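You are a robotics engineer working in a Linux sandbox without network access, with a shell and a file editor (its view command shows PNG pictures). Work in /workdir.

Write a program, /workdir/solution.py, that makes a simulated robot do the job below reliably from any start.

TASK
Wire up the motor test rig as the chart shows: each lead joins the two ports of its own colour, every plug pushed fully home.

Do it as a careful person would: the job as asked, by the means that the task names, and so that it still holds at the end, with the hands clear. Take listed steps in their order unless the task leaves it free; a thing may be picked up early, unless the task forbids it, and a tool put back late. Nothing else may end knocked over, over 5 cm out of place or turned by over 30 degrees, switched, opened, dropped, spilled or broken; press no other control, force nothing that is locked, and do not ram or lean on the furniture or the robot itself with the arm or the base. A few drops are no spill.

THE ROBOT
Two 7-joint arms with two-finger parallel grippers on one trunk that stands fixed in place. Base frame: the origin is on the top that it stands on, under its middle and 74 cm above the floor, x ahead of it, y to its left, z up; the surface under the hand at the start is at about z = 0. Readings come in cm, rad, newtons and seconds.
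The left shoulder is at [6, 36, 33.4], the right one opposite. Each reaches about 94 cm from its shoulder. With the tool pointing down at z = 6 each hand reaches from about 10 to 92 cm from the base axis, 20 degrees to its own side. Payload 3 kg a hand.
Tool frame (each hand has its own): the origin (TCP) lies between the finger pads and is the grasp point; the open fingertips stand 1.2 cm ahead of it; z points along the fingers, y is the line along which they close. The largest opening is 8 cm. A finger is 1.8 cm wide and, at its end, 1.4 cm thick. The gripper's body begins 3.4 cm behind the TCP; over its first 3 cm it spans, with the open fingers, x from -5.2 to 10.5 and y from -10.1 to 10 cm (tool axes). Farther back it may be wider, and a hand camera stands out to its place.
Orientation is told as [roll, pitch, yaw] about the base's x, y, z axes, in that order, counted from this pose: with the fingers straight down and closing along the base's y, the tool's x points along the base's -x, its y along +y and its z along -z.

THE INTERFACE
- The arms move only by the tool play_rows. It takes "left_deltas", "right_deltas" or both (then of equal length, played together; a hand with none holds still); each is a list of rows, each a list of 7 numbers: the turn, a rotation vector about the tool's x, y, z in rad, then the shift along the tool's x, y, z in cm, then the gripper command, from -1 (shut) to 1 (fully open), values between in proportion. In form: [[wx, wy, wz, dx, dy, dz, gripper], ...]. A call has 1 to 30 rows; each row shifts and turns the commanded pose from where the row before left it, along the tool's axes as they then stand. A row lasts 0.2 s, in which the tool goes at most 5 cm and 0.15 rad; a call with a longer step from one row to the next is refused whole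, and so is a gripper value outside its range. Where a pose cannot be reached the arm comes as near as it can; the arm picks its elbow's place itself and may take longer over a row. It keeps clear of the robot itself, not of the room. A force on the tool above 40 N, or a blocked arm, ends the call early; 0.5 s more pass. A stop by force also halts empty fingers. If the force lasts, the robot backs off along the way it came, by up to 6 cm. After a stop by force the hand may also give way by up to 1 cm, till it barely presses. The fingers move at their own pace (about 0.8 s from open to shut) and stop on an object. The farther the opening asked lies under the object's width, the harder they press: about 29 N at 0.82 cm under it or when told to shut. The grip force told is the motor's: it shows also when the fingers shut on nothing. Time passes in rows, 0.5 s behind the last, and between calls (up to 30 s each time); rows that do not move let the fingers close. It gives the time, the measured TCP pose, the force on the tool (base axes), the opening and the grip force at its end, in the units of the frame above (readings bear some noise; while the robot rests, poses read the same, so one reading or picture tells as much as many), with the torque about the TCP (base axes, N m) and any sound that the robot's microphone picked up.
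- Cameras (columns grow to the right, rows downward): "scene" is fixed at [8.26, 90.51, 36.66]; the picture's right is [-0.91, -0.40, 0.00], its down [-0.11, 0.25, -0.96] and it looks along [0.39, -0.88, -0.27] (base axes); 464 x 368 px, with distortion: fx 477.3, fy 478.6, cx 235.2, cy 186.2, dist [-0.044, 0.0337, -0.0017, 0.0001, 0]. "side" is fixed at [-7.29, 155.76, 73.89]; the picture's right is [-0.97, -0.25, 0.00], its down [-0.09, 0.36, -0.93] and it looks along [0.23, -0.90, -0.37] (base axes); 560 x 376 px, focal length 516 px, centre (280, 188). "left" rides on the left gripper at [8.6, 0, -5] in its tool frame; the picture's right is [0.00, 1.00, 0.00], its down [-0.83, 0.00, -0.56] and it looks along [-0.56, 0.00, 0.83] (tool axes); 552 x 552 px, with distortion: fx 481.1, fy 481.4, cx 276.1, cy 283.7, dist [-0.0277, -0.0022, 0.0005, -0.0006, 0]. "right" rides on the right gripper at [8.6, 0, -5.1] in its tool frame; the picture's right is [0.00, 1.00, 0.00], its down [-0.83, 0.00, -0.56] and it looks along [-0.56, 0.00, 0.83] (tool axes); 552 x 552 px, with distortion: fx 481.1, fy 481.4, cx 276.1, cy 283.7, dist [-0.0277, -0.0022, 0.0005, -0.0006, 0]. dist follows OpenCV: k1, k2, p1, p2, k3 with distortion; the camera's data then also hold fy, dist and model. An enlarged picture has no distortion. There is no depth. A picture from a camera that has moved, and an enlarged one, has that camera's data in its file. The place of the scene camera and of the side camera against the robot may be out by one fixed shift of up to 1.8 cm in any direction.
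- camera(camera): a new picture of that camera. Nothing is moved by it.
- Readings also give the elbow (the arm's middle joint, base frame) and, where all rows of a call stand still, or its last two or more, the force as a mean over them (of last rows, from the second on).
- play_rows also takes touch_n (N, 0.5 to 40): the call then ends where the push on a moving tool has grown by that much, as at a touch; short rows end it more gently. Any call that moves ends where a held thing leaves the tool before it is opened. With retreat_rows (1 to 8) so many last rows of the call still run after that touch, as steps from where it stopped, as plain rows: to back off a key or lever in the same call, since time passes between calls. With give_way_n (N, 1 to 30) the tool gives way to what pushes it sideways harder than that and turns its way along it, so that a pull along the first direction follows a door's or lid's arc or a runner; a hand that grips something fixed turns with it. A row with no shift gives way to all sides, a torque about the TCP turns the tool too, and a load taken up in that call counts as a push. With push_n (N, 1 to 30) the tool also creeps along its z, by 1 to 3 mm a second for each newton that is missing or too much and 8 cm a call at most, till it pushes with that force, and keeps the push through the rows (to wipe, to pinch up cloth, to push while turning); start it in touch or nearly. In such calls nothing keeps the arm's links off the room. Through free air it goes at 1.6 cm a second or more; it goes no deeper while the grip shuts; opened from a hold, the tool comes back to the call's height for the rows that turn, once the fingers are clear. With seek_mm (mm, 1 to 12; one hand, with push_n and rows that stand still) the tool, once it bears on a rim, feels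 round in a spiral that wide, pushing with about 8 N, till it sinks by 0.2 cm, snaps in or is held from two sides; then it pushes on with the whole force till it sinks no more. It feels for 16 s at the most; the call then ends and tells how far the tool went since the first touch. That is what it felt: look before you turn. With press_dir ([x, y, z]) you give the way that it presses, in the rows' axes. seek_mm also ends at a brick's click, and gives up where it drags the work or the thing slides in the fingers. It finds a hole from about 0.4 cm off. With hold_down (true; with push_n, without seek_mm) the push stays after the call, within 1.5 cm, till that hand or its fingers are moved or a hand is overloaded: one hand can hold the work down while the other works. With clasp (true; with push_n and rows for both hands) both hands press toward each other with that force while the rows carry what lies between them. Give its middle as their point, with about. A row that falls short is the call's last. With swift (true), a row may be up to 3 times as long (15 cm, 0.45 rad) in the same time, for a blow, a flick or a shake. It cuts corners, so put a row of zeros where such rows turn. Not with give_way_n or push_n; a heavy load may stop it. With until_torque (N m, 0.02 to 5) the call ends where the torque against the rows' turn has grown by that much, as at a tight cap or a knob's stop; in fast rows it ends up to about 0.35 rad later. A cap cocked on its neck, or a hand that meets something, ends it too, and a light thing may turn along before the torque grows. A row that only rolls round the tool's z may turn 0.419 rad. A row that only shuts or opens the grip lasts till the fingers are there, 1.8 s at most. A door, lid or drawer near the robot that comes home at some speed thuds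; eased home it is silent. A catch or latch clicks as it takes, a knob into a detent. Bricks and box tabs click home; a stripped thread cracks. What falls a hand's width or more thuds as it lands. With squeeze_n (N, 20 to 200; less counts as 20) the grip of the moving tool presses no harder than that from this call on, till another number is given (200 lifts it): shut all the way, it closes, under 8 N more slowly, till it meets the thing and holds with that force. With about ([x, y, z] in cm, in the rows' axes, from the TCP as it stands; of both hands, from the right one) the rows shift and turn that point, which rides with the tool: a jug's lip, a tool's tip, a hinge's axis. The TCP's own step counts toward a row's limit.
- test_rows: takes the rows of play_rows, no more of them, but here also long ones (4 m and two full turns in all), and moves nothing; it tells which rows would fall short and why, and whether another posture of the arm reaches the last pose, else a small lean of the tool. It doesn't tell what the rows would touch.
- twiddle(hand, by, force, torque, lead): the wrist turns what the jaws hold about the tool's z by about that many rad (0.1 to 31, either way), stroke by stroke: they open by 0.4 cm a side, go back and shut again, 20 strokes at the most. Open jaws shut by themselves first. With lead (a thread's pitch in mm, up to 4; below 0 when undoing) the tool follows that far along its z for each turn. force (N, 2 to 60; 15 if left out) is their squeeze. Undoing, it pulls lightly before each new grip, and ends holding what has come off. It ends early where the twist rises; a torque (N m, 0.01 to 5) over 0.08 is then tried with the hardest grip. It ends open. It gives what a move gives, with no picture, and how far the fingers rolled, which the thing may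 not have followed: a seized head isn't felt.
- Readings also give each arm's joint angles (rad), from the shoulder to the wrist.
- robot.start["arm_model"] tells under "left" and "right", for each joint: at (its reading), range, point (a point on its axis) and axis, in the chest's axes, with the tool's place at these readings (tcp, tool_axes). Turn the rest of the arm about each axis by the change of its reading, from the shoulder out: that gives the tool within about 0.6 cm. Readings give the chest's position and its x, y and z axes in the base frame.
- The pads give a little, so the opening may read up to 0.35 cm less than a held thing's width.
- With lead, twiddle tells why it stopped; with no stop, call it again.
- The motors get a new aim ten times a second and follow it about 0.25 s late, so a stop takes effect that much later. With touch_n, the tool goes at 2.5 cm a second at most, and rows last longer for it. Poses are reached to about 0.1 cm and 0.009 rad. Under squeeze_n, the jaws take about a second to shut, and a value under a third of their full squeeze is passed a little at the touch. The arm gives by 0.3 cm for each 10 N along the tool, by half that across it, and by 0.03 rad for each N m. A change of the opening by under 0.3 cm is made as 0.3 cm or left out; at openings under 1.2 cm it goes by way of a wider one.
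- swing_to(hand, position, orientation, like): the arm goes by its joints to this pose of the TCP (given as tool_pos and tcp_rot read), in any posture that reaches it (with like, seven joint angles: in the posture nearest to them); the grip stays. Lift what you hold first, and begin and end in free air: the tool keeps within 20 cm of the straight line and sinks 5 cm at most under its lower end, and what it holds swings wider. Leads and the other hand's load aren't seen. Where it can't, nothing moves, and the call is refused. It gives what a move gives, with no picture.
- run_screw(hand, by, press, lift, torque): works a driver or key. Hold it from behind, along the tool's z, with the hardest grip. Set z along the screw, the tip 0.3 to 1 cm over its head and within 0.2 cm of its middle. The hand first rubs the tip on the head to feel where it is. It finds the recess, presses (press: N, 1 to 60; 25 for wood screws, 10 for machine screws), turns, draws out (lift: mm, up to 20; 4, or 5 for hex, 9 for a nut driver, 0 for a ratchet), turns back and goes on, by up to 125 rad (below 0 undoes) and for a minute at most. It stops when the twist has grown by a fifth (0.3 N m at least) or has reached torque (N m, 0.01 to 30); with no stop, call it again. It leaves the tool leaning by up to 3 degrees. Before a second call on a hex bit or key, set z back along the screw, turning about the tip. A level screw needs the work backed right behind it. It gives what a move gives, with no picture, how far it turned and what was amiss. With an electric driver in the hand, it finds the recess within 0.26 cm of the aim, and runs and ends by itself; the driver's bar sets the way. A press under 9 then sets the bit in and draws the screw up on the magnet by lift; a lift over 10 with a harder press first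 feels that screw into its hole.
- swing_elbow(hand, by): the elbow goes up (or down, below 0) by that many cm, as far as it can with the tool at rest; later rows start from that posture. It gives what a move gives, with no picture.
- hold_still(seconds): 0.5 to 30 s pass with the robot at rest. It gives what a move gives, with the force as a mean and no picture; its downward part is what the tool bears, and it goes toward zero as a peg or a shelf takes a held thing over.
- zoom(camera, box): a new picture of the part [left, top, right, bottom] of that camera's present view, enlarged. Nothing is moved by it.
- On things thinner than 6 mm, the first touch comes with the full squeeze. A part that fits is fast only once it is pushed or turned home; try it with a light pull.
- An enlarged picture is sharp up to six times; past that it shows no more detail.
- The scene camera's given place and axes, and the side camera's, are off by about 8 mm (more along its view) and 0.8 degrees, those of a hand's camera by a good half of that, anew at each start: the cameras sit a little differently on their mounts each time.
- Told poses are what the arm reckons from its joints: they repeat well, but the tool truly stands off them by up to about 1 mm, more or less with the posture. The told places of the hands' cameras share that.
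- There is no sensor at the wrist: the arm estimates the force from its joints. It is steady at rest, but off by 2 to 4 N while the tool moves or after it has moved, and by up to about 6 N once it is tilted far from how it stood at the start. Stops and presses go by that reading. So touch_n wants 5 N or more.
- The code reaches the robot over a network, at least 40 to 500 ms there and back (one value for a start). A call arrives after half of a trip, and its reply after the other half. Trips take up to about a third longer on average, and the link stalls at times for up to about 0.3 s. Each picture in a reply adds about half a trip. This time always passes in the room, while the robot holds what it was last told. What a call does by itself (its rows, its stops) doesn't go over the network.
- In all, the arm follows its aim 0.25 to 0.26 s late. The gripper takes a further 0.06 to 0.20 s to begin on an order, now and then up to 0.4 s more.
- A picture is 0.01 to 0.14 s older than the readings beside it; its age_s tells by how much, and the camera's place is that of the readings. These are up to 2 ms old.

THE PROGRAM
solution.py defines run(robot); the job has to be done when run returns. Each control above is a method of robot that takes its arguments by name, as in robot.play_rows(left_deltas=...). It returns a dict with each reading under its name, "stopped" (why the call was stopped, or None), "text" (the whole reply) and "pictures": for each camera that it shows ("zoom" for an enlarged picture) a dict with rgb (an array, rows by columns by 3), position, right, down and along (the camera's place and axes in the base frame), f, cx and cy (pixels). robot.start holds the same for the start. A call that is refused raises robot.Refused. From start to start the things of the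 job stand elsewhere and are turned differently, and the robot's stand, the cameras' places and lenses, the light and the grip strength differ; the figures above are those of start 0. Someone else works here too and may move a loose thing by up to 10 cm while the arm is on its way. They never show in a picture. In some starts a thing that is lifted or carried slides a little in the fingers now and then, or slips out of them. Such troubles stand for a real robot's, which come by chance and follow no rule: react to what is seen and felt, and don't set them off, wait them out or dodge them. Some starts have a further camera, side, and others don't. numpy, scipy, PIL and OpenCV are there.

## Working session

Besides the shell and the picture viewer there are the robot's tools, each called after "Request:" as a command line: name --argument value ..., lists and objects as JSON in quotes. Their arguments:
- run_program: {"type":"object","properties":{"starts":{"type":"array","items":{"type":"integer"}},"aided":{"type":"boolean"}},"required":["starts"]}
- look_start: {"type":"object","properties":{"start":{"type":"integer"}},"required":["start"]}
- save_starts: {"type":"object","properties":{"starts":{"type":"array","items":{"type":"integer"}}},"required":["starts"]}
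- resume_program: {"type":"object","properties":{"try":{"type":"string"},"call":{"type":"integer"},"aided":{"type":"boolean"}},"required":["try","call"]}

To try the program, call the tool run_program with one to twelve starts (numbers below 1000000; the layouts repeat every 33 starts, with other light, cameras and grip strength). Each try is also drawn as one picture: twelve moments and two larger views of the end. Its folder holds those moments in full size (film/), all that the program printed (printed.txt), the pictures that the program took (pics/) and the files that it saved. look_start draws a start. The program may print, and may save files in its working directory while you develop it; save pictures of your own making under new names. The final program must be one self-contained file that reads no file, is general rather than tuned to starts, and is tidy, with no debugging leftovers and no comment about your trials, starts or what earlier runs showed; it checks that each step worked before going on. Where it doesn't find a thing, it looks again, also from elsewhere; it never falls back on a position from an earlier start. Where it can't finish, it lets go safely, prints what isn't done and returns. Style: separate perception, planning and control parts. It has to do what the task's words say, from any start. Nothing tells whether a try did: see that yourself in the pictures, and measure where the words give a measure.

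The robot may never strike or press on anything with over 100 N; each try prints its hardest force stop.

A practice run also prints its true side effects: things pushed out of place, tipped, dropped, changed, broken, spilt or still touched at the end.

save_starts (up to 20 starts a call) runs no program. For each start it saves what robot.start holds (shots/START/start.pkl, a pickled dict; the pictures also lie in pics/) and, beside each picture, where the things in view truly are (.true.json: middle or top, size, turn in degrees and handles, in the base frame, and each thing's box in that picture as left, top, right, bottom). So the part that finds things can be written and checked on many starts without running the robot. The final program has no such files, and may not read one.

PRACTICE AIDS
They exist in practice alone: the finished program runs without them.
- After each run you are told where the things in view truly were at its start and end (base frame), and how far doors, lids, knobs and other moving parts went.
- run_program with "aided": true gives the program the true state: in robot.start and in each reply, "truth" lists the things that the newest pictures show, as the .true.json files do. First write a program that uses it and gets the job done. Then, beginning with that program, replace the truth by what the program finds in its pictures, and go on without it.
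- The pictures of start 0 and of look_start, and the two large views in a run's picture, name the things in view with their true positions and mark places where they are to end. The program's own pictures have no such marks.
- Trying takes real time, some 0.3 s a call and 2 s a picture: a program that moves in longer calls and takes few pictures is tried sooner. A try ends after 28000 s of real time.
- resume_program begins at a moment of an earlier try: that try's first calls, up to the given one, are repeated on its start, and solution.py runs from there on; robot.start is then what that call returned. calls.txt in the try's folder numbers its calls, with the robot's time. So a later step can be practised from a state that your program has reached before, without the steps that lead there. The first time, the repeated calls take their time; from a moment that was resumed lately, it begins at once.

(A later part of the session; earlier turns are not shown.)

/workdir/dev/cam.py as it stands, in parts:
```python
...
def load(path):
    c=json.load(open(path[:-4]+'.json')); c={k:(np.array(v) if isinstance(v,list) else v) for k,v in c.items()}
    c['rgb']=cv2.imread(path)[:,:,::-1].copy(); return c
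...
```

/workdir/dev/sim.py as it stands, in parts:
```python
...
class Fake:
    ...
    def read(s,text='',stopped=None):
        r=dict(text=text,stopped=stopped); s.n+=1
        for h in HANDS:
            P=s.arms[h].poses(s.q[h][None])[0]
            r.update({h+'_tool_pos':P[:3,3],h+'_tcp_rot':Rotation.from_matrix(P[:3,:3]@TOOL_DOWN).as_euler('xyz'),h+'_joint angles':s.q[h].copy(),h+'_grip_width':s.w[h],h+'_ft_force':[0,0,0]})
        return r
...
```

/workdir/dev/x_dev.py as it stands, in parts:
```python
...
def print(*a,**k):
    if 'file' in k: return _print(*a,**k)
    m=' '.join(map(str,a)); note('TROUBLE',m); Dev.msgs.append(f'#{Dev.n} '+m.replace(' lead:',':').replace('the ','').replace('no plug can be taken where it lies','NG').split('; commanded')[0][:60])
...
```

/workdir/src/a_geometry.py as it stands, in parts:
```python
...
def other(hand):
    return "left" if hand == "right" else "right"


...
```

```bash
cd /workdir && cat src/f_room.py src/d2_colours.py
```

```text
class Room:
    """What stands around the hands. Distances have each thing's safety margin taken off."""

    def __init__(self):
        self.rig = None
        self.chart = None
        self.seated = {}        # the ports that hold a plug: the direction in which its cable leaves
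        self.pairs = []         # the pairs of ports that a lead is to join

    def chart_distance(self, points):
        if self.chart is None:
            x, side, z = points[..., 0] - 45, -np.inf, points[..., 2]
        else:
            x, y, z = np.moveaxis(apply(inverse(self.chart), points), -1, 0)
            side = np.abs(y) - CHART_WIDTH / 2
        face = z * np.sin(CHART_LEAN) - x * np.cos(CHART_LEAN)
        outside = np.stack(np.broadcast_arrays(face, side, z - CHART_HEIGHT), -1)
        return length(np.maximum(outside, 0)) + np.minimum(outside.max(-1), 0) - 1.0

    def rig_distance(self, points):
        if self.rig is None:
            return points[..., 2] - 6
        local = apply(inverse(self.rig), points)
        distances = [box_distance(local, *box) for box in [RIG_PLATE] + RIG_PARTS]
        distances += [box_distance(local, port, port + 3.0 * UP) - 0.6 for port in PORT_PLACES[list(self.seated)]]
        return np.min(distances, 0)

    def port(self, index):
        return apply(self.rig, PORT_PLACES[index])

    def loop_distance(self, points):
        """The distance from where the plugged leads may stand; they yield, but are best kept away from."""
        distances = [np.full(points.shape[:-1], 99.0)]
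        for ports in (ports for ports in self.pairs if set(ports) <= set(self.seated)):
            corners = np.array([self.port(port) + far * self.seated[port] for port in ports for far in (0, 6)])
            distances.append(box_distance(points, corners.min(0), corners.max(0) + 5 * UP) - 2)
        return np.min(distances, 0)

    @staticmethod
    def fixed_distance(points):
        """The table, the robot's stand and the bounds of the work space."""
        x, y, z = np.moveaxis(points, -1, 0)
        mirrored = np.stack([x, np.abs(y), z], -1)
        return np.min([z, y + 53, 74 - x,
                       box_distance(points, (-20, -2, 0), (2, 2, 12)) - 3.8,
                       box_distance(points, (-30, 0, 0), (-3, 0, 100)) - 5.5,
                       box_distance(mirrored, (-5, 36, 0), (6, 36, 8)) - 10.5,
                       box_distance(mirrored, (6, 36, 0), (6, 36, 30)) - 10.1,
                       length(mirrored - (6, 36, 33)) - 14.0,
                       box_distance(points, (14, 41, 0), (80, 80, 3.5)),
                       box_distance(points, (14, 52, 0), (80, 80, 14)),
                       box_distance(points, (47, 41, 0), (80, 80, 27))], 0)

    def distance(self, points):
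        return np.min([self.fixed_distance(points), self.chart_distance(points), self.rig_distance(points)], 0)

    def floor_height(self, points):
        """The height of the table or of the rig's plate under the points."""
        return RIG_PLATE[1][2] * (box_distance(apply(inverse(self.rig), points) * (1, 1, 0), *RIG_PLATE) < 0.02)

    def in_sight(self, points, eye):
        """Whether nothing stands on the points or between them and the eye."""
        rays = unit(eye - points)
        return np.min([self.distance(points + d * rays) for d in np.arange(0, 5, 0.7)], 0) > -0.1


class Load:
    """A plug in a hand. Its lead either hangs free or ends in a port, the anchor."""

    HANG = 25.0
    TETHER = CABLE_LENGTH - 4.5

    def __init__(self, shape, hold, anchor=None, curl=np.zeros(3), outlet=0):
        self.shape, self.hold, self.anchor = shape, hold, anchor
        self.curl = curl        # the side to which the cable tends, in the tool's axes
        self.outlet = outlet    # the sign of the tool's x where the cable comes out from between the fingers

    def leeway(self, room, poses):
        """How far the hand may still go before the plug strikes, the cable pulls, or its free end catches."""
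        tip, end = np.moveaxis(self.shape.points(poses @ self.hold, 0, self.shape.end), 1, 0)
        rows = [room.distance(tip) - 2, room.loop_distance(tip)]
        if self.anchor is not None:
            return rows + [self.TETHER - length(end - self.anchor - 3.3 * UP)]
        foot = end - 21 * UP
        return rows + [end[:, 2] - self.HANG,
                       np.min([room.rig_distance(foot), room.loop_distance(foot), room.chart_distance(foot)], 0) - 3]


class Router:
    """Checks postures against the room and the other arm, and finds ways between them."""

    ROOMY = 1.5

    def __init__(self, start, room):
        self.arms = {hand: Arm(start, hand) for hand in HANDS}
        self.room = room
        self.random = np.random.default_rng(0)

    def room_clearance(self, hand, joints, opening, fingers=True):
        centres, radii = self.arms[hand].balls(joints, opening)
        return (self.room.distance(centres) - radii)[:, 0 if fingers else FINGER_BALLS:-1].min(1)

    @staticmethod
    def hand_clearance(distance, poses, opening):
        balls = hand_balls(opening)
        return (distance(apply(poses, balls[:, :3])) - balls[:, 3]).min(-1)

    def arm_clearance(self, hand, joints, opening, partner_joints, partner_opening, fingers=True):
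        return ball_gap(*self.arms[hand].balls(joints, opening),
                        *self.arms[other(hand)].balls(partner_joints, partner_opening), fingers)

    def route(self, hand, state, goal, load=None):
        """Postures on a free way from the arm's state to the goal posture, or None.

        state gives each hand's (joints, opening)."""
        arm = self.arms[hand]
        (start, opening), (partner, partner_opening) = state[hand], state[other(hand)]

        def measures(joints):
            poses, points, _ = arm.frames(joints)
            return np.array([self.room_clearance(hand, joints, opening) - self.ROOMY,
                             self.arm_clearance(hand, joints, opening, partner[None], partner_opening) - 2.5,
                             10 * (arm.margins(joints).min(1) - 0.12),
                             points[:, 3, 1] * arm.side - 12,
                             self.hand_clearance(self.room.loop_distance, poses, opening),
                             *(load.leeway(self.room, poses) if load else ())])

        floor = np.minimum(measures(np.array([start, goal])).min(1) - 0.15, 0)

        def faults(joints, spare=0.0):
            return length(np.maximum(floor[:, None] + spare - measures(joints), 0).T)

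        ways = [joint_line(start, goal)]
        while faults(ways[-1][::4]).any() or faults(ways[-1]).any():
            if len(ways) == 40:
                ways.sort(key=lambda way: faults(way[::3]).sum())
                eased = (way for trial in ways[:4] if (way := self.eased(trial, faults)) is not None)
                return next((self.corners(arm, way, faults) for way in eased), None)
            ways.append(self.trial_way(arm, start, goal, min(len(ways) / 20, 1.0)))
        return self.corners(arm, ways[-1], faults)

    @staticmethod
    def eased(way, faults):
        """The way bent, step by step, till it has no faults; or None."""
        share = np.linspace(0, 1, len(way))
        spare = np.tile(1.2 * np.sqrt(share * (1 - share)), 8)
        for round_ in range(30):
            probes = way + 0.01 * np.eye(8, 7, -1)[:, None]
            levels = faults(probes.reshape(-1, 7), spare).reshape(8, -1)
            slopes = (levels[1:] - levels[0]).T / 0.01
            moves = -slopes * (levels[0] / ((slopes ** 2).sum(1) + 9))[:, None]
            blend = np.exp(-((share[:, None] - share) / (0.1 + 0.1 * (round_ % 2))) ** 2) * (levels[0] + 0.01)
            moves = blend @ moves / blend.sum(1, keepdims=True) * np.minimum(8 * share * (1 - share), 1)[:, None]
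            way = way + moves / max(1, np.abs(moves).max() / 0.15)
            way[1:-1] = (way[:-2] + 6 * way[1:-1] + way[2:]) / 8
            run = np.r_[0, np.cumsum(length(np.diff(way, axis=0)))]
            way = np.column_stack([np.interp(share * run[-1], run, joint) for joint in way.T])
            if not faults(way).any():
                return way
        return None

    def trial_way(self, arm, start, goal, spread):
        """A way on which the tool keeps to a straight line but for a random bulge."""
        joints = joint_line(start, goal)
        share = np.linspace(0, 1, len(joints))[:, None]
        bulge = np.sin(np.pi * share) ** self.random.uniform(0.6, 1)
        ends = arm.poses(np.array([start, goal]))[:, :3, 3]
        detour = self.random.normal((-3, 3 * arm.side, 5), 7) * spread * self.random.uniform()
        places = ends[0] + share * (ends[1] - ends[0]) + bulge * detour
        inner = (joints + bulge * self.random.normal(0, 0.5 * spread, 7))[1:-1]
        for _ in range(4):
            goals = arm.poses(inner)
            goals[:, :3, 3] = places[1:-1]
            inner = arm.step(inner, goals, turning=0.15)[0]
        return np.vstack([start, inner, goal])

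    @staticmethod
    def corners(arm, way, faults):
        """As few postures of the way as keep each swing between them short and free."""
        corners, at = [], 0
        while at < len(way) - 1:
            to = len(way) - 1
            while to > at + 1:
                if np.abs(way[to] - way[at]).max() < 1.3:
                    line = joint_line(way[at], way[to])
                    heights = arm.poses(line)[:, 2, 3]
                    if heights.min() > min(heights[0], heights[-1]) - 3 and not faults(line).any():
                        break
                to = at + max(1, (to - at) * 4 // 5)
            corners.append(way[to])
            at = to
        return corners


def joint_line(start, goal):
    return np.linspace(start, goal, int(np.clip(np.abs(goal - start).max() / 0.04, 12, 70)))
def chroma(rgb):
    """log(R/G) and log(B/G), which shade and brightness leave nearly alone."""
    logs = np.log(rgb + 8)
    return logs[..., ::2] - logs[..., 1:2]


def lightness(rgb):
    return np.log(rgb + 8).mean(-1)


def soft_step(x):
    return 0.5 + 0.5 * np.tanh(x)


def surroundings(image, span):
    """The median over some 3.5 cm around each pixel of an image that is span cm across."""
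    cells = cv2.resize(np.float32(image), (max(round(span / 0.7), 5),) * 2, interpolation=cv2.INTER_AREA)
    return cv2.resize(cv2.medianBlur(cells, 5), image.shape[::-1])


class Palette:
    """How one camera shows colours, gauged on the rig's grey plate and on the table around it."""

    HUES = {"red": (0.89, -0.11), "orange": (0.53, -0.71), "yellow": (0.09, -0.94), "blue": (-0.32, 0.68)}

    def __init__(self, view, rig):
        plate = view.sample(apply(rig, grid((-10, -10), (-6, 0), 0.5, RIG_PLATE[1][2]).reshape(-1, 3)))
        around = apply(rig, grid((-24, -20), (5, 26), 0.7, 0).reshape(-1, 3))
        table = view.sample(around[view.shows(around) & (box_distance(apply(inverse(rig), around), *RIG_PLATE) > 1)])
        self.grey = np.median(chroma(plate), 0)
        self.tints = {"grey": np.zeros(2), "table": np.median(chroma(table), 0) - self.grey, **self.HUES}
        self.level = np.median(lightness(table))

    def port_colour(self, view, place):
        face = np.median(view.sample(place + ring(0.62)), 0)
        name = min(["grey", *self.HUES], key=lambda name: length(chroma(face) - self.grey - self.tints[name]))
        if name == "grey":
            return "white" if lightness(face) > self.level else "black"
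        return name

    def shares(self, image, span):
        """For each colour, how far each pixel has it (0 to 1). On a light grey, white has to be lighter still."""
        image = cv2.GaussianBlur(image, (0, 0), 0.7)
        tint = chroma(image) - self.grey.astype(np.float32)
        clipped = soft_step((image - 245) / 5)
        fits = {}
        for name, centre in self.tints.items():
            strength = np.clip(tint @ unit(centre) / length(centre), 0.7, 1.5) if name in self.HUES else np.float32(1)
            misses = tint - strength[..., None] * np.float32(centre)
            misses[..., 0] += clipped[..., 0] * np.clip(-misses[..., 0], 0, 0.25)
            misses[..., 1] *= 1 - 0.4 * clipped[..., 1] * (misses[..., 1] > 0)
            fits[name] = 1 / (0.006 + (misses ** 2).sum(-1, dtype=np.float32)) ** 2
        total = sum(fits.values())
        shares = {name: fit / total for name, fit in fits.items()}
        light = lightness(image) - self.level
        nearby = [cv2.GaussianBlur(cv2.resize(a, (24, 24), interpolation=cv2.INTER_AREA), (0, 0), 1.5)
                  for a in (light * shares["table"], shares["table"] + 0.03)]
        light -= cv2.resize(nearby[0] / nearby[1], light.shape[::-1])
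        white = shares["grey"] * soft_step((light + 0.05) / 0.25)
        outshone = soft_step((surroundings(light, span) + 0.13 - light) / 0.07)
        shares["white"] = white * (1 - outshone * np.minimum(2 * surroundings(white, span), 1))
        dark = shares["table"] * soft_step((-0.55 - light) / 0.15)
        shares["black"] = shares["grey"] * soft_step((-0.3 - light) / 0.25) + dark
        shares["table"] -= dark
        shares["brass"] = shares["yellow"] + shares["orange"]
        return {name: np.float32(share) for name, share in shares.items()}


class Floor:
    """A map of the colours on the table, as they were last seen."""

    STEP = 0.2

    def __init__(self):
        self.points = grid((-6, -54), (70, 50), self.STEP, 0.2)
        self.seen = np.zeros(self.points.shape[:2], np.float32)
        self.shares = {name: 0 * self.seen for name in ("table", *COLOURS)}

    def take_in(self, view, room):
        shown = view.shows(self.points)
        points = self.points[shown]
        self.seen[shown] = 1
        beyond_rig = room.rig_distance(points) > 0.6
        for name, share in self.shares.items():
            share[shown] = view.sample(points, view.shares[name]) * (beyond_rig | (name not in ("black", "white")))

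    def forget(self, colour):
        self.shares[colour][:] = 0

    def cover(self):
        """Maps of what the leads cover, and of what their plugs do."""
        leads = sum(self.shares[colour] for colour in COLOURS)
        return leads, cv2.morphologyEx(leads, cv2.MORPH_OPEN, np.ones((3, 3)))

    def crowding(self, colour):
        """A map of how near the other leads lie (0 to 1); what was never seen counts half."""
        leads = np.float32(sum(self.shares[name] for name in COLOURS if name != colour) > 0.55)
        leads = cv2.morphologyEx(leads, cv2.MORPH_OPEN, np.ones((2, 1))) + cv2.morphologyEx(
            leads, cv2.MORPH_OPEN, np.ones((1, 2)))
        gaps = self.STEP * cv2.distanceTransform(np.uint8(leads == 0), cv2.DIST_L2, 3)
        return np.maximum(np.clip((3.5 - gaps) / 2, 0, 1), 0.5 - 0.5 * self.seen)

    def strands(self, colour):
        """Places where a lead runs straight for a while, and the angle at which it runs."""
        share, yaws = self.shares[colour], np.arange(0, 180, 10) * DEG
        places = self.points[(share > 0.6) & (cv2.blur(share, (2, 2)) > 0.5)]
        strip = grid((-1.2, -0.9), (1.21, 0.91), 0.3, 0)
        profiles = np.array([self.sample(places[:, None, None] + apply(turn("z", yaw), strip), share).mean(1)
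                             for yaw in yaws]).reshape(len(yaws), len(places), strip.shape[1])
        scores = profiles @ np.array([-1, -0.2, 0.1, 1, 0.1, -0.2, -1])
        strands = []
        for i in np.argsort(-scores.max(0)):
            if scores[:, i].max() > 0.6 and all(length(places[i] - place) > 1.2 for place, _ in strands):
                strands.append((places[i], yaws[scores[:, i].argmax()]))
        return strands

    def sample(self, points, image):
        return lookup(image, (points - self.points[0, 0])[..., 1::-1] / self.STEP)

    def curl(self, shape, plug):
        """The level direction, square to a lying plug, in which the rest of its lead lies."""
        ahead = unit(plug[:3, 2] * (1, 1, 0))
        aside = np.cross(UP, ahead)
        spots = grid((-13, 1.2), (0, 6), 0.2, 0).reshape(-1, 3)
        sides = [self.sample(plug[:3, 3] + spots[:, :1] * ahead + side * spots[:, 1:2] * aside,
                             self.shares[shape.colour]).mean() for side in (1, -1)]
        return aside if sides[0] > sides[1] else -aside
```

```bash
cd /workdir && cat dev/x_dev.py dev/x_t1.py dev/x_res.py dev/b.sh dev/st.py dev/q.py dev/t.py dev/zs.py
```

```text
import pickle,time,traceback,functools
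np.set_printoptions(precision=2,suppress=True,linewidth=200)
class Dev:
    F=None; n=0; robot=None; fits=[]; job=None; truth=None; depth=0; quiet=False; states=[]
def note(*a): print(*a,file=Dev.F); Dev.F.flush()
class Spy:
    def __init__(s,r): s.r=r; s.start=r.start; s.Refused=r.Refused
    def __getattr__(s,name):
        def f(**k):
            Dev.n+=1
            try: r=getattr(s.r,name)(**k)
            except s.Refused as e: note(f'   #{Dev.n} {name} REFUSED',str(e)[:300]); raise
            if 'truth' in r and r['truth']: Dev.truth=r['truth']
            if 'stopped' in r and 'left_tool_pos' in r:
                h=k.get('hand') or ('left' if 'left_deltas' in k else 'right')
                extra=[l for l in r['text'].splitlines() if l.startswith('heard') or 'short' in l or 'slid' in l]
                o={a:b for a,b in k.items() if a not in('hand','left_deltas','right_deltas','position','orientation','like','press_dir','about')}
                if not Dev.quiet or r['stopped']: note(f'   #{Dev.n} t{r["t"]:.0f} {name[:4]} {h[0]}',np.array(r[h+'_tool_pos']),np.round(np.array(r[h+'_tcp_rot'])/DEG).astype(int),'w',r[h+'_grip_width'],'F',np.array(r[h+'_ft_force']).round(0),o or '',(r['stopped'] or '').split('; the commanded')[0].split('hand): ')[-1],' '.join(extra)[:300])
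            else: note(f'   #{Dev.n} {name}',k)
            return r
        return f
def brief(a):
    if isinstance(a,PlugShape): return a.colour
    if isinstance(a,Errand): return f'{a.shape.colour}>{a.port}'
    if isinstance(a,Load): return f'curl{a.curl}'
    if isinstance(a,(str,int,np.integer)): return str(a)
    return '.'
def trace(cls,name):
    f=getattr(cls,name)
    @functools.wraps(f)
    def g(self,*a,**k):
        note(f'> {name}',*map(brief,a),'cpu',round(time.process_time()))
        return f(self,*a,**k)
    setattr(cls,name,g)
def pack(v):
    ok,b=cv2.imencode('.jpg',v.image.astype(np.uint8)[:,:,::-1],[cv2.IMWRITE_JPEG_QUALITY,97,cv2.IMWRITE_JPEG_SAMPLING_FACTOR,cv2.IMWRITE_JPEG_SAMPLING_FACTOR_444])
    return dict(jpg=b,pose=v.pose,focal=v.focal,centre=v.centre,dist=v.dist,**v.dev)
_vi=View.__init__
def _vinit(s,picture,mount=np.eye(4),balls=((),()),palette=None,*a,**k):
    _vi(s,picture,mount,balls,palette,*a,**k); s.dev=dict(span=(a or (42,))[0],balls=balls,palette=palette and dict(vars(palette)),n=Dev.n,truth=Dev.truth,tools=Dev.job and {h:(Dev.job.hands.pose(h),Dev.job.hands.width(h)) for h in HANDS})
View.__init__=_vinit
def logged(kind,views,shape,guess,pose,fit,**more):
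    d=inverse(guess)@pose; c=apply(pose,(0,0,-shape.end/2))
    T=[t for t in (Dev.truth or []) if t['name']==shape.colour+' plug']
    t=min(T,key=lambda t:length(c-t['centre'])) if T else None
    held=kind in('hold','blade'); t=None if kind not in('rest','near') else t
    note('   fit',len(Dev.fits),kind,shape.colour,*(('tip',pose[:3,3],'tilt',np.round(pose[:2,2]/DEG),'abs',round((np.arctan2(pose[1,0],pose[0,0])/DEG+90)%180-90)) if held else (c,'slope',round(np.arcsin(pose[2,2])/DEG))),'moved',shape.centre(d)+shape.middle*UP,d[:2,2],'roll',round(np.arctan2(d[1,0],d[0,0])/DEG),'fit',np.round(fit,2),*(('| err',c-t['centre'],t['tilt']) if t and length(c-t['centre'])<4 else ()))
    Dev.fits.append(dict(kind=kind,views=[pack(v) for v in views],colour=shape.colour,guess=guess,pose=pose,fits=fit,n=Dev.n,**more))
def caller(): return traceback.extract_stack()[-3].name
_fit,_track,_rest,_blade=fit_plug,track_plug,locate_resting_plug,track_blade
def fit_plug(views,doubts,shape,guess,spread,*a):
    r=_fit(views,doubts,shape,guess,spread,*a)
    if caller()=='pick_up': logged('near',views,shape,guess,*r)
    return r
def track_plug(view,doubt,shape,hold,spread):
    r=_track(view,doubt,shape,hold,spread); logged('over' if caller()=='hand_over' else 'hold',[view],shape,hold,*r); return r
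def locate_resting_plug(views,shape,guess,room):
    r=_rest(views,shape,guess,room); logged('rest',views,shape,guess,*r); return r
def track_blade(V,shape,hold):
    r=_blade(V,shape,hold); logged('blade',V,shape,hold,*r); return r
_tap=Job.tap
def _ltap(s,hand,plug):
    Dev.quiet=True
    try: r=_tap(s,hand,plug)
    finally: Dev.quiet=False
    m=min((shifted(seated_pose(s.room.rig,p,PlugShape('white')),.92*UP) for p in (8,9)),key=lambda m:length((m-r)[:3,3])); d=inverse(m)@r; e=inverse(m)@plug
    note(f'   #{Dev.n} tap want',e[:2,3],'got',d[:3,3],'tw',round((np.arctan2(d[1,0],d[0,0])/DEG+90)%180-90),'F',np.round(s.hands.reading[hand+'_ft_force']),'snap'*s.hands.heard('snap')); return r
Job.tap=_ltap
_ld=Job.lay_down
def _lld(s,hand,errand,ways):
    w=_ld(s,hand,errand,ways); c=w.pose[:3,:3]@s.loads[hand].curl; note('   curl',round(np.arctan2(c[1],c[0])/DEG)%360); return w
Job.lay_down=_lld
_up=Planner.useful_picks
def _lup(s,errand,plug,curl):
    r=_up(s,errand,plug,curl)
    if not r:
        note('   no useful pick; picks:',len(s.picks(errand.shape,plug)),'state',len(Dev.states))
        Dev.states.append(dict(colour=errand.shape.colour,port=errand.port,anchor_port=errand.anchor_port,plug=plug,curl=curl,room=pickle.dumps(vars(s.room)),seen=s.floor.seen.astype(np.float16),shares={k:v.astype(np.float16) for k,v in s.floor.shares.items()},mishaps=s.mishaps))
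    return r
Planner.useful_picks=_lup
for _n in [n for n in vars(Job) if n not in('__init__','go','go_to_any','rest','look_at','wired','errand','grasp','hover','take_up','let_go','tap','look_from_side','go_over_port','disc_offset','attempt','loose_plugs','look_for','note_height','note_empty','ROUNDS','ATTEMPTS') and not n.startswith('__') and callable(getattr(Job,n)) and not isinstance(vars(Job)[n],staticmethod)]: trace(Job,_n)
def snap(tag,point=None):
    J=Dev.job; R=J.hands.robot
    try:
        h=min(HANDS,key=lambda h:J.hands.pose(h)[2,3]); p=J.hands.pose(h)[:3,3]
        note('   SNAP',tag); R.camera(camera=h); R.camera(camera=other(h))
        v=View(R.start['pictures']['scene']); u=np.clip(v.project(p*(1,1,.6)),(70,70),(394,298)); R.zoom(camera='scene',box=[int(x) for x in np.r_[u-70,u+70]])
    except Exception as e: note('snap failed',e)
_rec=Job.recover
def _lrec(s):
    if any(np.abs(s.hands.joints(h)-s.planner.rests[h]).max()>.1 for h in HANDS): snap('recover')
    return _rec(s)
Job.recover=_lrec
_sd=Job.set_down
def _lsd(s,hand):
    had=hand in s.loads; c=had and s.loads[hand].shape.colour; r=_sd(s,hand)
    if had: note('   set down at',s.spots[c])
    return r
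Job.set_down=_lsd
_do=Job.disc_offset
def _ldo(s,hand,place):
    r=_do(s,hand,place); note('   disc',r); return r
Job.disc_offset=_ldo
def dev_run(robot,body):
    Dev.F=open('log.txt','w')
    try:
        Dev.job=Job(Spy(robot)); body(Dev.job)
    except Exception as e:
        traceback.print_exc(file=Dev.F); print('EXC',str(e)[:100])
    if Dev.job: pickle.dump((Dev.job.rigs,[pack(v) for v in getattr(Dev.job,'port_views',[])],dict(Dev.job.room.seated)),open('ports.pkl','wb'))
    pickle.dump(Dev.states,open('states.pkl','wb'))
    pickle.dump(Dev.fits,open('fits.pkl','wb')); Dev.F.close()

_sp=standing_plug
def standing_plug(views,rig,port,shape):
    r=_sp(views,rig,port,shape)
    if not getattr(Dev.job,'port_views',None) or Dev.job.port_views[-1] is not views[-1]: Dev.job.port_views=getattr(Dev.job,'port_views',[])+list(views)
    if r[1]: note('   port',port,np.round(r,2),'' if port in Dev.job.room.seated else 'NOT SEATED')
    return r
def _lnh(s,port,h):
    Dev.heights=getattr(Dev,'heights',[])+[(int(port),round(float(h),2))]; note('   HEIGHT',port,round(h,2),'w',s.hands.width('left'),s.hands.width('right'))
Job.note_height=_lnh
_print=print; Dev.msgs=[]
def print(*a,**k):
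    if 'file' in k: return _print(*a,**k)
    m=' '.join(map(str,a)); note('TROUBLE',m); Dev.msgs.append(f'#{Dev.n} '+m.replace(' lead:',':').replace('the ','').replace('no plug can be taken where it lies','NG').split('; commanded')[0][:60])
_ic=Hands.is_caught
def _lic(s,hand):
    r=_ic(s,hand); note('   caught',r); return r
Hands.is_caught=_lic
def run(robot):
    def body(job):
        job.ROUNDS=2; job.ATTEMPTS=4; job.wire_up()
    dev_run(robot,body)
    _print(len(Dev.job.room.seated),'cpu',round(time.process_time()),' / '.join(Dev.msgs)[:700],[h for h in getattr(Dev,'heights',[]) if abs(h[1])>.12])
MODEL={'left': {'at': [-0.16424, -0.19181, 0.00349, 2.44625, 0.00087, 0.88837, -0.16144], 'range': [[-2.86234, 2.86234], [-1.72788, 1.72788], [-2.86234, 2.86234], [0.10472, 3.03687], [-2.86234, 2.86234], [-0.57596, 3.12414], [-3.64774, 2.07694]], 'point': [[6.0, 36.0, 0.0], [6.0, 36.0, 0.0], [0.06, 35.01, 31.02], [8.05, 36.31, 32.6], [42.58, 41.93, 14.74], [42.58, 41.93, 14.74], [51.25, 43.34, 4.03]], 'axis': [[0.0, 0.0, -1.0], [-0.1635, 0.9865, 0.0], [0.1881, 0.0312, -0.9817], [-0.1602, 0.9871, 0.0007], [-0.7652, -0.1246, 0.6316], [-0.1608, 0.987, -0.0001], [0.0011, 0.0003, 1.0]], 'slides': [False, False, False, False, False, False, False], 'tcp': [51.24, 43.33, -5.97], 'tool_axes': [[-1.0, 0.0, 0.0011], [0.0, 1.0, -0.0003], [-0.0011, -0.0003, -1.0]]}, 'right': {'at': [0.31119, -0.07278, 0.09826, 2.17747, 0.00855, 1.03515, 0.40352], 'range': [[-2.86234, 2.86234], [-1.72788, 1.72788], [-2.86234, 2.86234], [0.10472, 3.03687], [-2.86234, 2.86234], [-0.57596, 3.12414], [-3.64774, 2.07694]], 'point': [[6.0, -36.0, 0.0], [6.0, -36.0, 0.0], [3.81, -36.7, 31.52], [11.36, -33.43, 32.12], [45.57, -18.69, 19.66], [45.57, -18.69, 19.66], [53.67, -15.21, 8.98]], 'axis': [[0.0, 0.0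, 1.0], [-0.3063, 0.9519, 0.0], [-0.0693, -0.0223, 0.9973], [-0.3979, 0.9174, -0.0071], [0.791, 0.3391, -0.5092], [-0.3939, 0.9192, 0.0003], [0.0012, 0.0008, -1.0]], 'slides': [False, False, False, False, False, False, False], 'tcp': [53.68, -15.2, -1.02], 'tool_axes': [[-1.0, -0.0013, -0.0012], [-0.0013, 1.0, 0.0008], [0.0012, 0.0008, -1.0]]}}
def resumed(robot):
    robot.start.setdefault('arm_model',MODEL); P=robot.start['pictures']=dict(robot.start.get('pictures') or {})
    for c in ('left','right'): P[c]=robot.camera(camera=c)['pictures'][c]
    for k,v in {'chest position': [0.01, 0.0, 33.41], 'chest axes': [[1.0, 0.0004, 0.0], [-0.0004, 1.0, 0.0], [0.0, 0.0, 1.0]]}.items(): robot.start.setdefault(k,v)
    return robot
#!/bin/bash
cd /workdir; python3 dev/build.py dev/x_dev.py dev/x_res.py dev/${1:-x_t1}.py; python3 dev/smoke.py 2>&1 | tail -8; python3 -m pyflakes solution.py 2>/dev/null | grep undefined
exec(open('/workdir/dev/env.py').read())
def load_state(x,i):
    S=pickle.load(open(rundir(x)+'/states.pkl','rb'))[i]; room=Room(); room.__dict__.update(pickle.loads(S['room'])); F=Floor(); F.seen=np.float32(S['seen']); F.shares={k:np.float32(v) for k,v in S['shares'].items()}
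    P=Planner(start(int(rundir(x).split('start')[-1])%33),room,F); P.mishaps=S['mishaps']; return S,P,PlugShape(S['colour'])
if __name__=='__main__' and sys.argv[0].endswith('st.py'):
  for x in sys.argv[1:]:
    for i in range(len(pickle.load(open(rundir(x)+'/states.pkl','rb')))):
        S,P,sh=load_state(x,i); plug=S['plug']; t=time.process_time()
        picks=P.picks(sh,plug); e=P.errand(sh,S['port'],S['anchor_port']); u=P.useful_picks(e,plug,S['curl'])
        G=[P.front_grasp(sh,plug,f,0,0) for f in (0,np.pi)]
        print(x,i,sh.colour,S['anchor_port'],sh.centre(plug),'dir',round(np.arctan2(plug[1,2],plug[0,2])/DEG),'slope',round(np.arcsin(plug[2,2])/DEG),'clear',[g is not None and round(P.hand_clearance(P.room.distance,g[None],2)[0],1) for g in G],'picks',len(picks),'useful',[(p.hand[0],np.round(np.array(p.way)/DEG).tolist(),round(p.cost,1)) for p in u[:2]],f'{time.process_time()-t:.0f}s')
exec(open('/workdir/dev/env.py').read())
ims=[]; A=[a for a in sys.argv[1:] if a[0]!='-']
for a in A:
    x,_,ns=a.partition(':'); d=rundir(x); PM=picmap(d)
    for n in ns.split(','):
        lo,_,hi=n.partition('-')
        for k in range(int(lo),int(hi or lo)+1):
            for p in [PM[k]] if k in PM else []:
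                im=cv2.imread(p)[:,:,::-1].copy(); im=cv2.resize(im,None,fx=552/max(im.shape),fy=552/max(im.shape),interpolation=cv2.INTER_AREA); im=np.clip(im*1.15,0,255).astype(np.uint8); cv2.putText(im,f'{x[-8:]} #{k}',(5,25),0,.8,(255,255,255),2); ims.append(im)
big='-b' in sys.argv
save(ims,min(3 if big else 4,len(ims)),scale=.85 if big else .62)
#!/usr/bin/env python3
# t.py RUN call [before] [after] : log lines around a call
import sys,re
run,call=sys.argv[1],int(sys.argv[2]); b=int(sys.argv[3]) if len(sys.argv)>3 else 15; a=int(sys.argv[4]) if len(sys.argv)>4 else 2
on=False
for l in open(f'/workdir/runs/{run}/log.txt'):
    m=re.match(r'\s+#(\d+) ',l)
    if m:
        n=int(m.group(1)); on=call-b<=n<=call+a
    if on:
        l=re.sub(r' cpu \d+','',l.rstrip()); l=l.replace("{'push_n': 30, 'seek_mm': 4}",'PRESS').replace('it sank and bears again, or is held from two sides','sank').replace('(the readings are from after the stop)','')
        l=re.sub(r"\{'camera': '(\w)\w+'.*",r'\1',l); l=re.sub(r'\s+',' ',l).replace('[ ','[')
        print(l[:170])
exec(open('/workdir/dev/env.py').read())
import re
for d in sorted(glob.glob(f'/workdir/runs/{sys.argv[1]}')):
    rigs,V,seated=pickle.load(open(d+'/ports.pkl','rb')); F=pickle.load(open(d+'/fits.pkl','rb'))
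    W=sorted([v for f in F for v in f['views']]+V,key=lambda v:v['n']); H={}
    for v in W:
        for t in v['truth'] or ():
            p=length((apply(rigs['left'],PORT_PLACES)-t['centre'])[:,:2]); i=int(p.argmin()); z=round(t['centre'][2]-PORT_PLACES[i][2]-1.05,1)
            if 'plug' in t['name'] and p.min()<.5 and t['tilt']<20 and z<1.2 and (i not in H or H[i][-1][1]!=z): H.setdefault(i,[]).append((v['n'],z))
    print(d.split('/')[-1],{i:[(n,float(z)) for n,z in h] for i,h in H.items() if any(z>0 for _,z in h)})
```

```bash
cd /workdir && cat dev/t53.py dev/t54.py dev/env.py && ls runs | sed 's/_start.*//' | uniq -c | tail -22 | tr '\n' ' ' && cat src/d1_rig.py
```

```text
import re,glob,sys,numpy as np
for d in sorted(glob.glob('/workdir/runs/'+sys.argv[1])):
    out=[]; L=open(d+'/log.txt').read().splitlines()
    for i,l in enumerate(L):
        m=re.search(r'> hand_over (\w)\w+ (\w+)>(\d+)',l)
        if m:
            W=lambda l:float(re.search(r' w ([\d.]+)',l)[1])
            g=W(L[i-1]); t=None; bad=''
            for k in range(i,len(L)):
                if 'touch_n' in L[k] and t is None and ' w ' in L[k+1]: t=W(L[k+1])
                if 'TROUBLE' in L[k]: bad='!'; break
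                if 'heard: snap' in L[k]: break
            if t and (abs(t-g)>.05 or bad): out.append(f'{m[3]}:{g}>{t}{bad}')
    print(d[-11:],' '.join(out))
exec(open('/workdir/dev/env.py').read())
ims=[]
for r in sys.argv[1:]:
    for f in pickle.load(open(rundir(r)+'/fits.pkl','rb')):
        if f['kind']=='over':
            v=unpack(f['views'][0]); im=np.clip(cv2.resize(v.image,(196,196),interpolation=cv2.INTER_AREA)*1.2,0,255).astype(np.uint8); cv2.putText(im,f"{r[-2:]} {f['n']}",(3,14),0,.45,(255,255,255),1); ims.append(im)
save(ims,8)
import sys,glob,pickle,json,time
for _p in sorted(glob.glob('/workdir/src/*.py')): exec(compile(open(_p).read(),_p,'exec'))
np.set_printoptions(precision=2,suppress=True,linewidth=170)
def start(k): return pickle.load(open(f'/workdir/shots/{k}/start.pkl','rb'))
def loadpic(path):
    c=json.load(open(path[:-4]+'.json')); c['rgb']=cv2.imread(path)[:,:,::-1].copy(); return c
def survey(k):
    return pickle.load(open(sorted(glob.glob(f'/workdir/runs/*_start{k}/survey.pkl'))[-1],'rb'))
def save(ims,cols,path='/workdir/dev/a.png',scale=1):
    h=max(i.shape[0] for i in ims); w=max(i.shape[1] for i in ims); out=[]
    for i in ims:
        if i.ndim==2: i=np.dstack([i]*3)
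        o=np.zeros((h+2,w+2,3),np.uint8); o[:i.shape[0],:i.shape[1]]=np.clip(i,0,255); out.append(o)
    while len(out)%cols: out.append(out[0]*0)
    a=np.vstack([np.hstack(out[i:i+cols]) for i in range(0,len(out),cols)])
    cv2.imwrite(path,cv2.resize(a,None,fx=scale,fy=scale,interpolation=cv2.INTER_AREA)[:,:,::-1])
def own_balls(tool,opening):
    b=finger_balls(opening); return apply(tool,b[:,:3]),b[:,3]+0.15
CAL=pickle.load(open('/workdir/dev/cal.pkl','rb'))
def views_of(k,tags=('over',)):
    L=survey(k); P={h:Palette(View(p,CAL[k][h][0],own_balls(T,8)),CAL[k][h][1]) for t,h,p,_,T in L if t=='mid'}
    return [View(p,CAL[k][h][0],own_balls(T,8),P[h]) for t,h,p,_,T in L if t in tags]
def true_plugs(k):
    T={}
    for l in survey(k):
        for t in l[3]:
            if t['name'].endswith('plug'): T[(t['name'],tuple(t['centre']))]=t
    return list(T.values())

def room_of(k,V=None):
    room=Room(); room.rig=CAL[k]['left'][1]; F=Floor()
    for v in (V or views_of(k))[::-1]: F.take_in(v,room)
    room.chart=find_chart(F); return room,F
def draw_plug(im,v,sh,pose,S=1,col=(255,0,255)):
    for rings in ([(sh.pin,sh.radius),(sh.shoulder,sh.radius),(sh.neck,.25)],[(0.05,.13),(.2,.2),(sh.pin,.2)]):
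        p,_=outline(v,pose,np.concatenate([ring(r,32)-b*UP for b,r in rings])); u=(v.project(apply(pose,p))+.5)*S-.5
        for x in u: cv2.circle(im,np.round(x).astype(int).tolist(),1,col,-1)
def unpack(d):
    P=None
    if d['palette']: P=Palette.__new__(Palette); P.__dict__.update(d['palette'])
    R=d['pose']; pic=dict(rgb=cv2.imdecode(d['jpg'],1)[:,:,::-1],position=R[:3,3],right=R[:3,0],down=R[:3,1],along=R[:3,2],f=d['focal'][0],fy=d['focal'][1],cx=d['centre'][0],cy=d['centre'][1],dist=d['dist'])
    return View(pic,np.eye(4),d['balls'],P,d.get('span',42))
def rundir(x=None):
    import os
    L=sorted(glob.glob(f'/workdir/runs/*_start{x}' if x is not None and '_' not in str(x) else f'/workdir/runs/{x or "*"}'),key=os.path.getmtime); return L[-1]
def fits_of(x=None): return pickle.load(open(rundir(x)+'/fits.pkl','rb'))
def picmap(d):
    import os,re
    P=sorted((p for p in glob.glob(d+'/pics/*.png') if not os.path.basename(p).startswith('000_')),key=lambda p:int(os.path.basename(p).split('_')[0]))
    N=[int(m[1]) for l in open(d+'/log.txt') if (m:=re.match(r'\s+#(\d+) (camera|zoom)',l)) and 'REFUSED' not in l]
    return dict(zip(N,P[len(P)-len(N):]))
      1 053       1 054       1 055       8 056       1 057       1 058       1 059       8 060       8 061       1 062       1 063       1 064       1 065       1 066       1 067       1 068       1 069       1 070       1 071       1 072       8 073       8 074 def find_rig(view):
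    """The rig's rough pose from the pattern of its ports, or None."""
    step, height = 0.1, PORT_PLACES[4, 2]
    points = grid(view.place - 30, view.place + 30, step, height)
    brightness = np.log(view.sample(points).max(-1) + 15)
    rims = np.zeros(brightness.shape, np.float32)
    for inner, outer in zip(ring((DISC_RADIUS - 0.13) / step, 16), ring((DISC_RADIUS + 0.2) / step, 16)):
        rims += np.clip(moved(brightness, inner) - moved(brightness, outer), -0.2, 0.35) / (16 * 0.35)
    rims = cv2.dilate(rims * view.shows(points), np.ones((7, 7)))[::2, ::2]
    score, pose = best_placing(rims, points[::2, ::2], PORT_PLACES, np.ones(len(PORTS)), np.arange(-180, 180, 2))
    return pose if score > 0.45 else None


def find_chart(floor):
    """The pose of the chart's foot, where the bare table ends in a straight edge, or None."""
    half = CHART_WIDTH / 2
    edge, beyond = np.linspace(1 - half, half - 1, 20), [s * (half + d) for s in (-1, 1) for d in (1, 2, 3, 4)]
    spots = [(-0.5, y, 0) for y in edge] + [(0.5, y, 0) for y in edge] + [(0.7, y, 0) for y in beyond]
    weights = np.r_[np.ones(20), -np.ones(20), np.ones(8)]
    bare = cv2.blur((2 * floor.shares["table"] - 1) * floor.seen, (2, 2))[::2, ::2]
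    score, pose = best_placing(bare, floor.points[::2, ::2], spots, weights, np.arange(-30, 31))
    return pose if score > 0.55 else None


def best_placing(image, points, spots, weights, degrees):
    """The score and the pose on the table at which the spots meet the image's highest weighted mean."""
    step, best = points[1, 0, 0] - points[0, 0, 0], (-np.inf, None)
    for pose in (turn("z", yaw * DEG) for yaw in degrees):
        score = sum(w * moved(image, spot / step) for w, spot in zip(weights, apply(pose, spots))) / len(weights)
        score = cv2.blur(score, (2, 2))
        if score.max() > best[0]:
            best = (score.max(), shifted(pose, points.reshape(-1, 3)[score.argmax()] * (1, 1, 0)))
    return best


def moved(image, by):
    """The image in which each pixel holds the value found `by` (rows, columns) away."""
    return cv2.warpAffine(image, np.float32([[1, 0, -by[1]], [0, 1, -by[0]]]), image.shape[::-1])


def locate_discs(view, places, reach):
    """The middles of the ports' discs, which lie off their places by about one common shift
    within reach; NaN where a disc is not seen."""
    brightness = cv2.GaussianBlur(view.image.max(-1), (0, 0), 0.7)

    def snap(middles, reach, step):
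        shifts = grid((-reach, -reach), (reach, reach), step, 0).reshape(-1, 1, 1, 3)
        inner, outer = (view.sample(shifts + middles[:, None] + ring(DISC_RADIUS + d, 12), brightness)
                        for d in (-0.12, 0.15))
        return middles + shifts[np.clip(np.log((inner + 15) / (outer + 15)), -0.2, 0.3).sum((1, 2)).argmax(), 0]

    rays, radii = ring(1.0), DISC_RADIUS + np.linspace(-0.16, 0.16, 33)
    terms = np.column_stack([rays[:, :2], np.ones(len(rays))])
    discs = []
    for place in snap(places, reach, 0.13):
        place = snap(place[None], 0.42, 0.07)[0]
        for _ in range(2):
            drop = -np.gradient(view.sample(place + rays[:, None] * radii[:, None], brightness), axis=1)
            drop = np.maximum(drop - 0.5 * drop.max(1, keepdims=True), 0) + 1e-9
            fit, misses = robust_fit(terms, drop @ radii / drop.sum(1), 0.015)
            place = place + (*fit[:2], 0)
        good = np.mean(np.abs(misses) < 0.035) > 0.7 and view.shows(place + 1.2 * rays).all()
        discs.append(place if good else np.full(3, np.nan))
    return np.array(discs)


def robust_fit(terms, values, scale):
    """Linear least squares that heeds outliers little: the factors and what is left over."""
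    weights = np.ones(len(values))
    for widening in (8, 4, 2, 1, 1, 1):
        factors = np.linalg.lstsq(terms * weights[:, None], values * weights, rcond=None)[0]
        misses = values - terms @ factors
        weights = (1 + (misses / (scale * widening)) ** 2) ** -0.5
    return factors, misses


def calibrate(views, rig):
    """The camera's mount and the rig's pose that fit the ports in all views of one hand."""
    spread = np.array([0.5, 0.5, 0.5, 0.012, 0.012, 0.012, 2, 2, 0.05, 1e-3, 1e-3, 0.05])
    values = np.zeros(12)

    def places(x):
        for view in views:
            view.pose = view.told @ small_pose(x[:6])
        return apply(rig @ small_pose(x[6:]), PORT_PLACES)

    def misfit(x):
        ports = places(x)
        errors = [view.project(ports[seen]) - pixels for view, (seen, pixels) in zip(views, sightings)]
        return np.r_[np.concatenate(errors).ravel() / 3, x / spread]

    for reach in (2.6, 0.26):
        ports, sightings = places(values), []
        for view in views:
            discs = locate_discs(view, ports, reach)
            seen = np.isfinite(discs[:, 0])
            seen &= seen.sum() >= 5
            sightings.append((seen, view.project(discs[seen])))
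        if sum(seen.any() for seen, _ in sightings) < 3:
            raise Trouble("too few ports were seen")
        fit = least_squares(misfit, values, x_scale=spread, loss="soft_l1", f_scale=0.7)
        values = fit.x
    places(values)
    return small_pose(values[:6]), rig @ small_pose(values[6:])


def hole_contrast(view, rig, port, keyed):
    """How much darker a port's hole looks than its rim, in most directions; about 0 where a plug hides it."""
    rays = ring(1.0, 16)
    inner, outer = (rays * size for size in (((0.05, 0.25, 0), (0.3, 0.68, 0)) if keyed else (0.08, 0.26)))
    middles = PORT_PLACES[port] + grid((-0.1, -0.1), (0.11, 0.11), 0.033, 0).reshape(-1, 1, 3)
    hole, rim = (view.sample(apply(rig, middles + spots)).max(-1) for spots in (inner, outer))
    return np.quantile(np.log((rim + 10) / (hole + 10)), 0.2, axis=1).max() * view.shows(apply(rig, PORT_PLACES[port]))
```

```bash
cd /workdir && cat > dev/t56.py <<'EOF'
exec(open('/workdir/dev/env.py').read())
import re
R=[]
for g in sys.argv[1:]:
  for d in sorted(glob.glob('/workdir/runs/'+g)):
    F={f['n']:f for f in pickle.load(open(d+'/fits.pkl','rb')) if f['kind']=='over'}; L=open(d+'/log.txt').read().splitlines()
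    for i,l in enumerate(L):
        m=re.search(r'> hand_over (\w+) (\w+)>(\d+)',l)
        if not m: continue
        W=lambda l:float(re.search(r' w ([\d.]+)',l)[1]); t=None; bad=0; n=None; presses=0
        for k in range(i,len(L)):
            if n is None and ' zoom' in L[k]: n=int(re.search(r'#(\d+)',L[k])[1])
            if 'touch_n' in L[k] and t is None and ' w ' in L[k+1]: t=W(L[k+1])
            if 'seek_mm' in L[k]: presses+=1
            if 'TROUBLE' in L[k]: bad=L[k]; break
            if 'heard: snap' in L[k]: break
        if n not in F or t is None: continue
        f=F[n]; T=f['views'][0]['tools']; P=T[m[1]][0]@f['pose']; tk=T[other(m[1])][0]
        R.append((d[-11:],n,m[2],int(m[3]),P[2,2],tk[2,0],tk[2,1],W(L[i-1]),t,presses,bad))
pickle.dump(R,open('/tmp/ho.pkl','wb'))
A=np.array([(r[3] in(3,4,5,6,7,8),r[4],r[5],r[6],r[8]-r[7],r[9],bool(r[10]) and 'left the tool' not in r[10],r[2]=='white') for r in R])
for teth in (0,1):
  for lo,hi in ((-1,-.9),(-.9,-.8),(-.8,-.7),(-.7,-.55),(-.55,0)):
    s=A[(A[:,0]==teth)&(A[:,1]>=lo)&(A[:,1]<hi)]
    if len(s): print(teth,lo,hi,len(s),'wide',(s[:,4]>.05).sum(),'bad',s[:,6].sum(),'multi',((s[:,5]>1)&(s[:,7]==0)).sum(),'x up',np.round(s[:,2].mean(),2),'|y|',np.round(np.abs(s[:,3]).mean(),2))
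for r in R:
    if r[8]-r[7]>.05 or r[10] and 'left the tool' not in r[10]: print(r[0],r[1],r[2],r[3],np.round(r[4:7],2),r[7:10],str(r[10])[8:70])
EOF
python3 dev/t56.py '060*' '061*' '073*' '074*' | cut -c1-160
```

```text
Traceback (most recent call last):
  File "/workdir/dev/t56.py", line 6, in <module>
    F={f['n']:f for f in pickle.load(open(d+'/fits.pkl','rb')) if f['kind']=='over'}; L=open(d+'/log.txt').read().splitlines()
                                     ~~~~^^^^^^^^^^^^^^^^^^^^
FileNotFoundError: [Errno 2] No such file or directory: '/workdir/runs/060_start1/fits.pkl'
```

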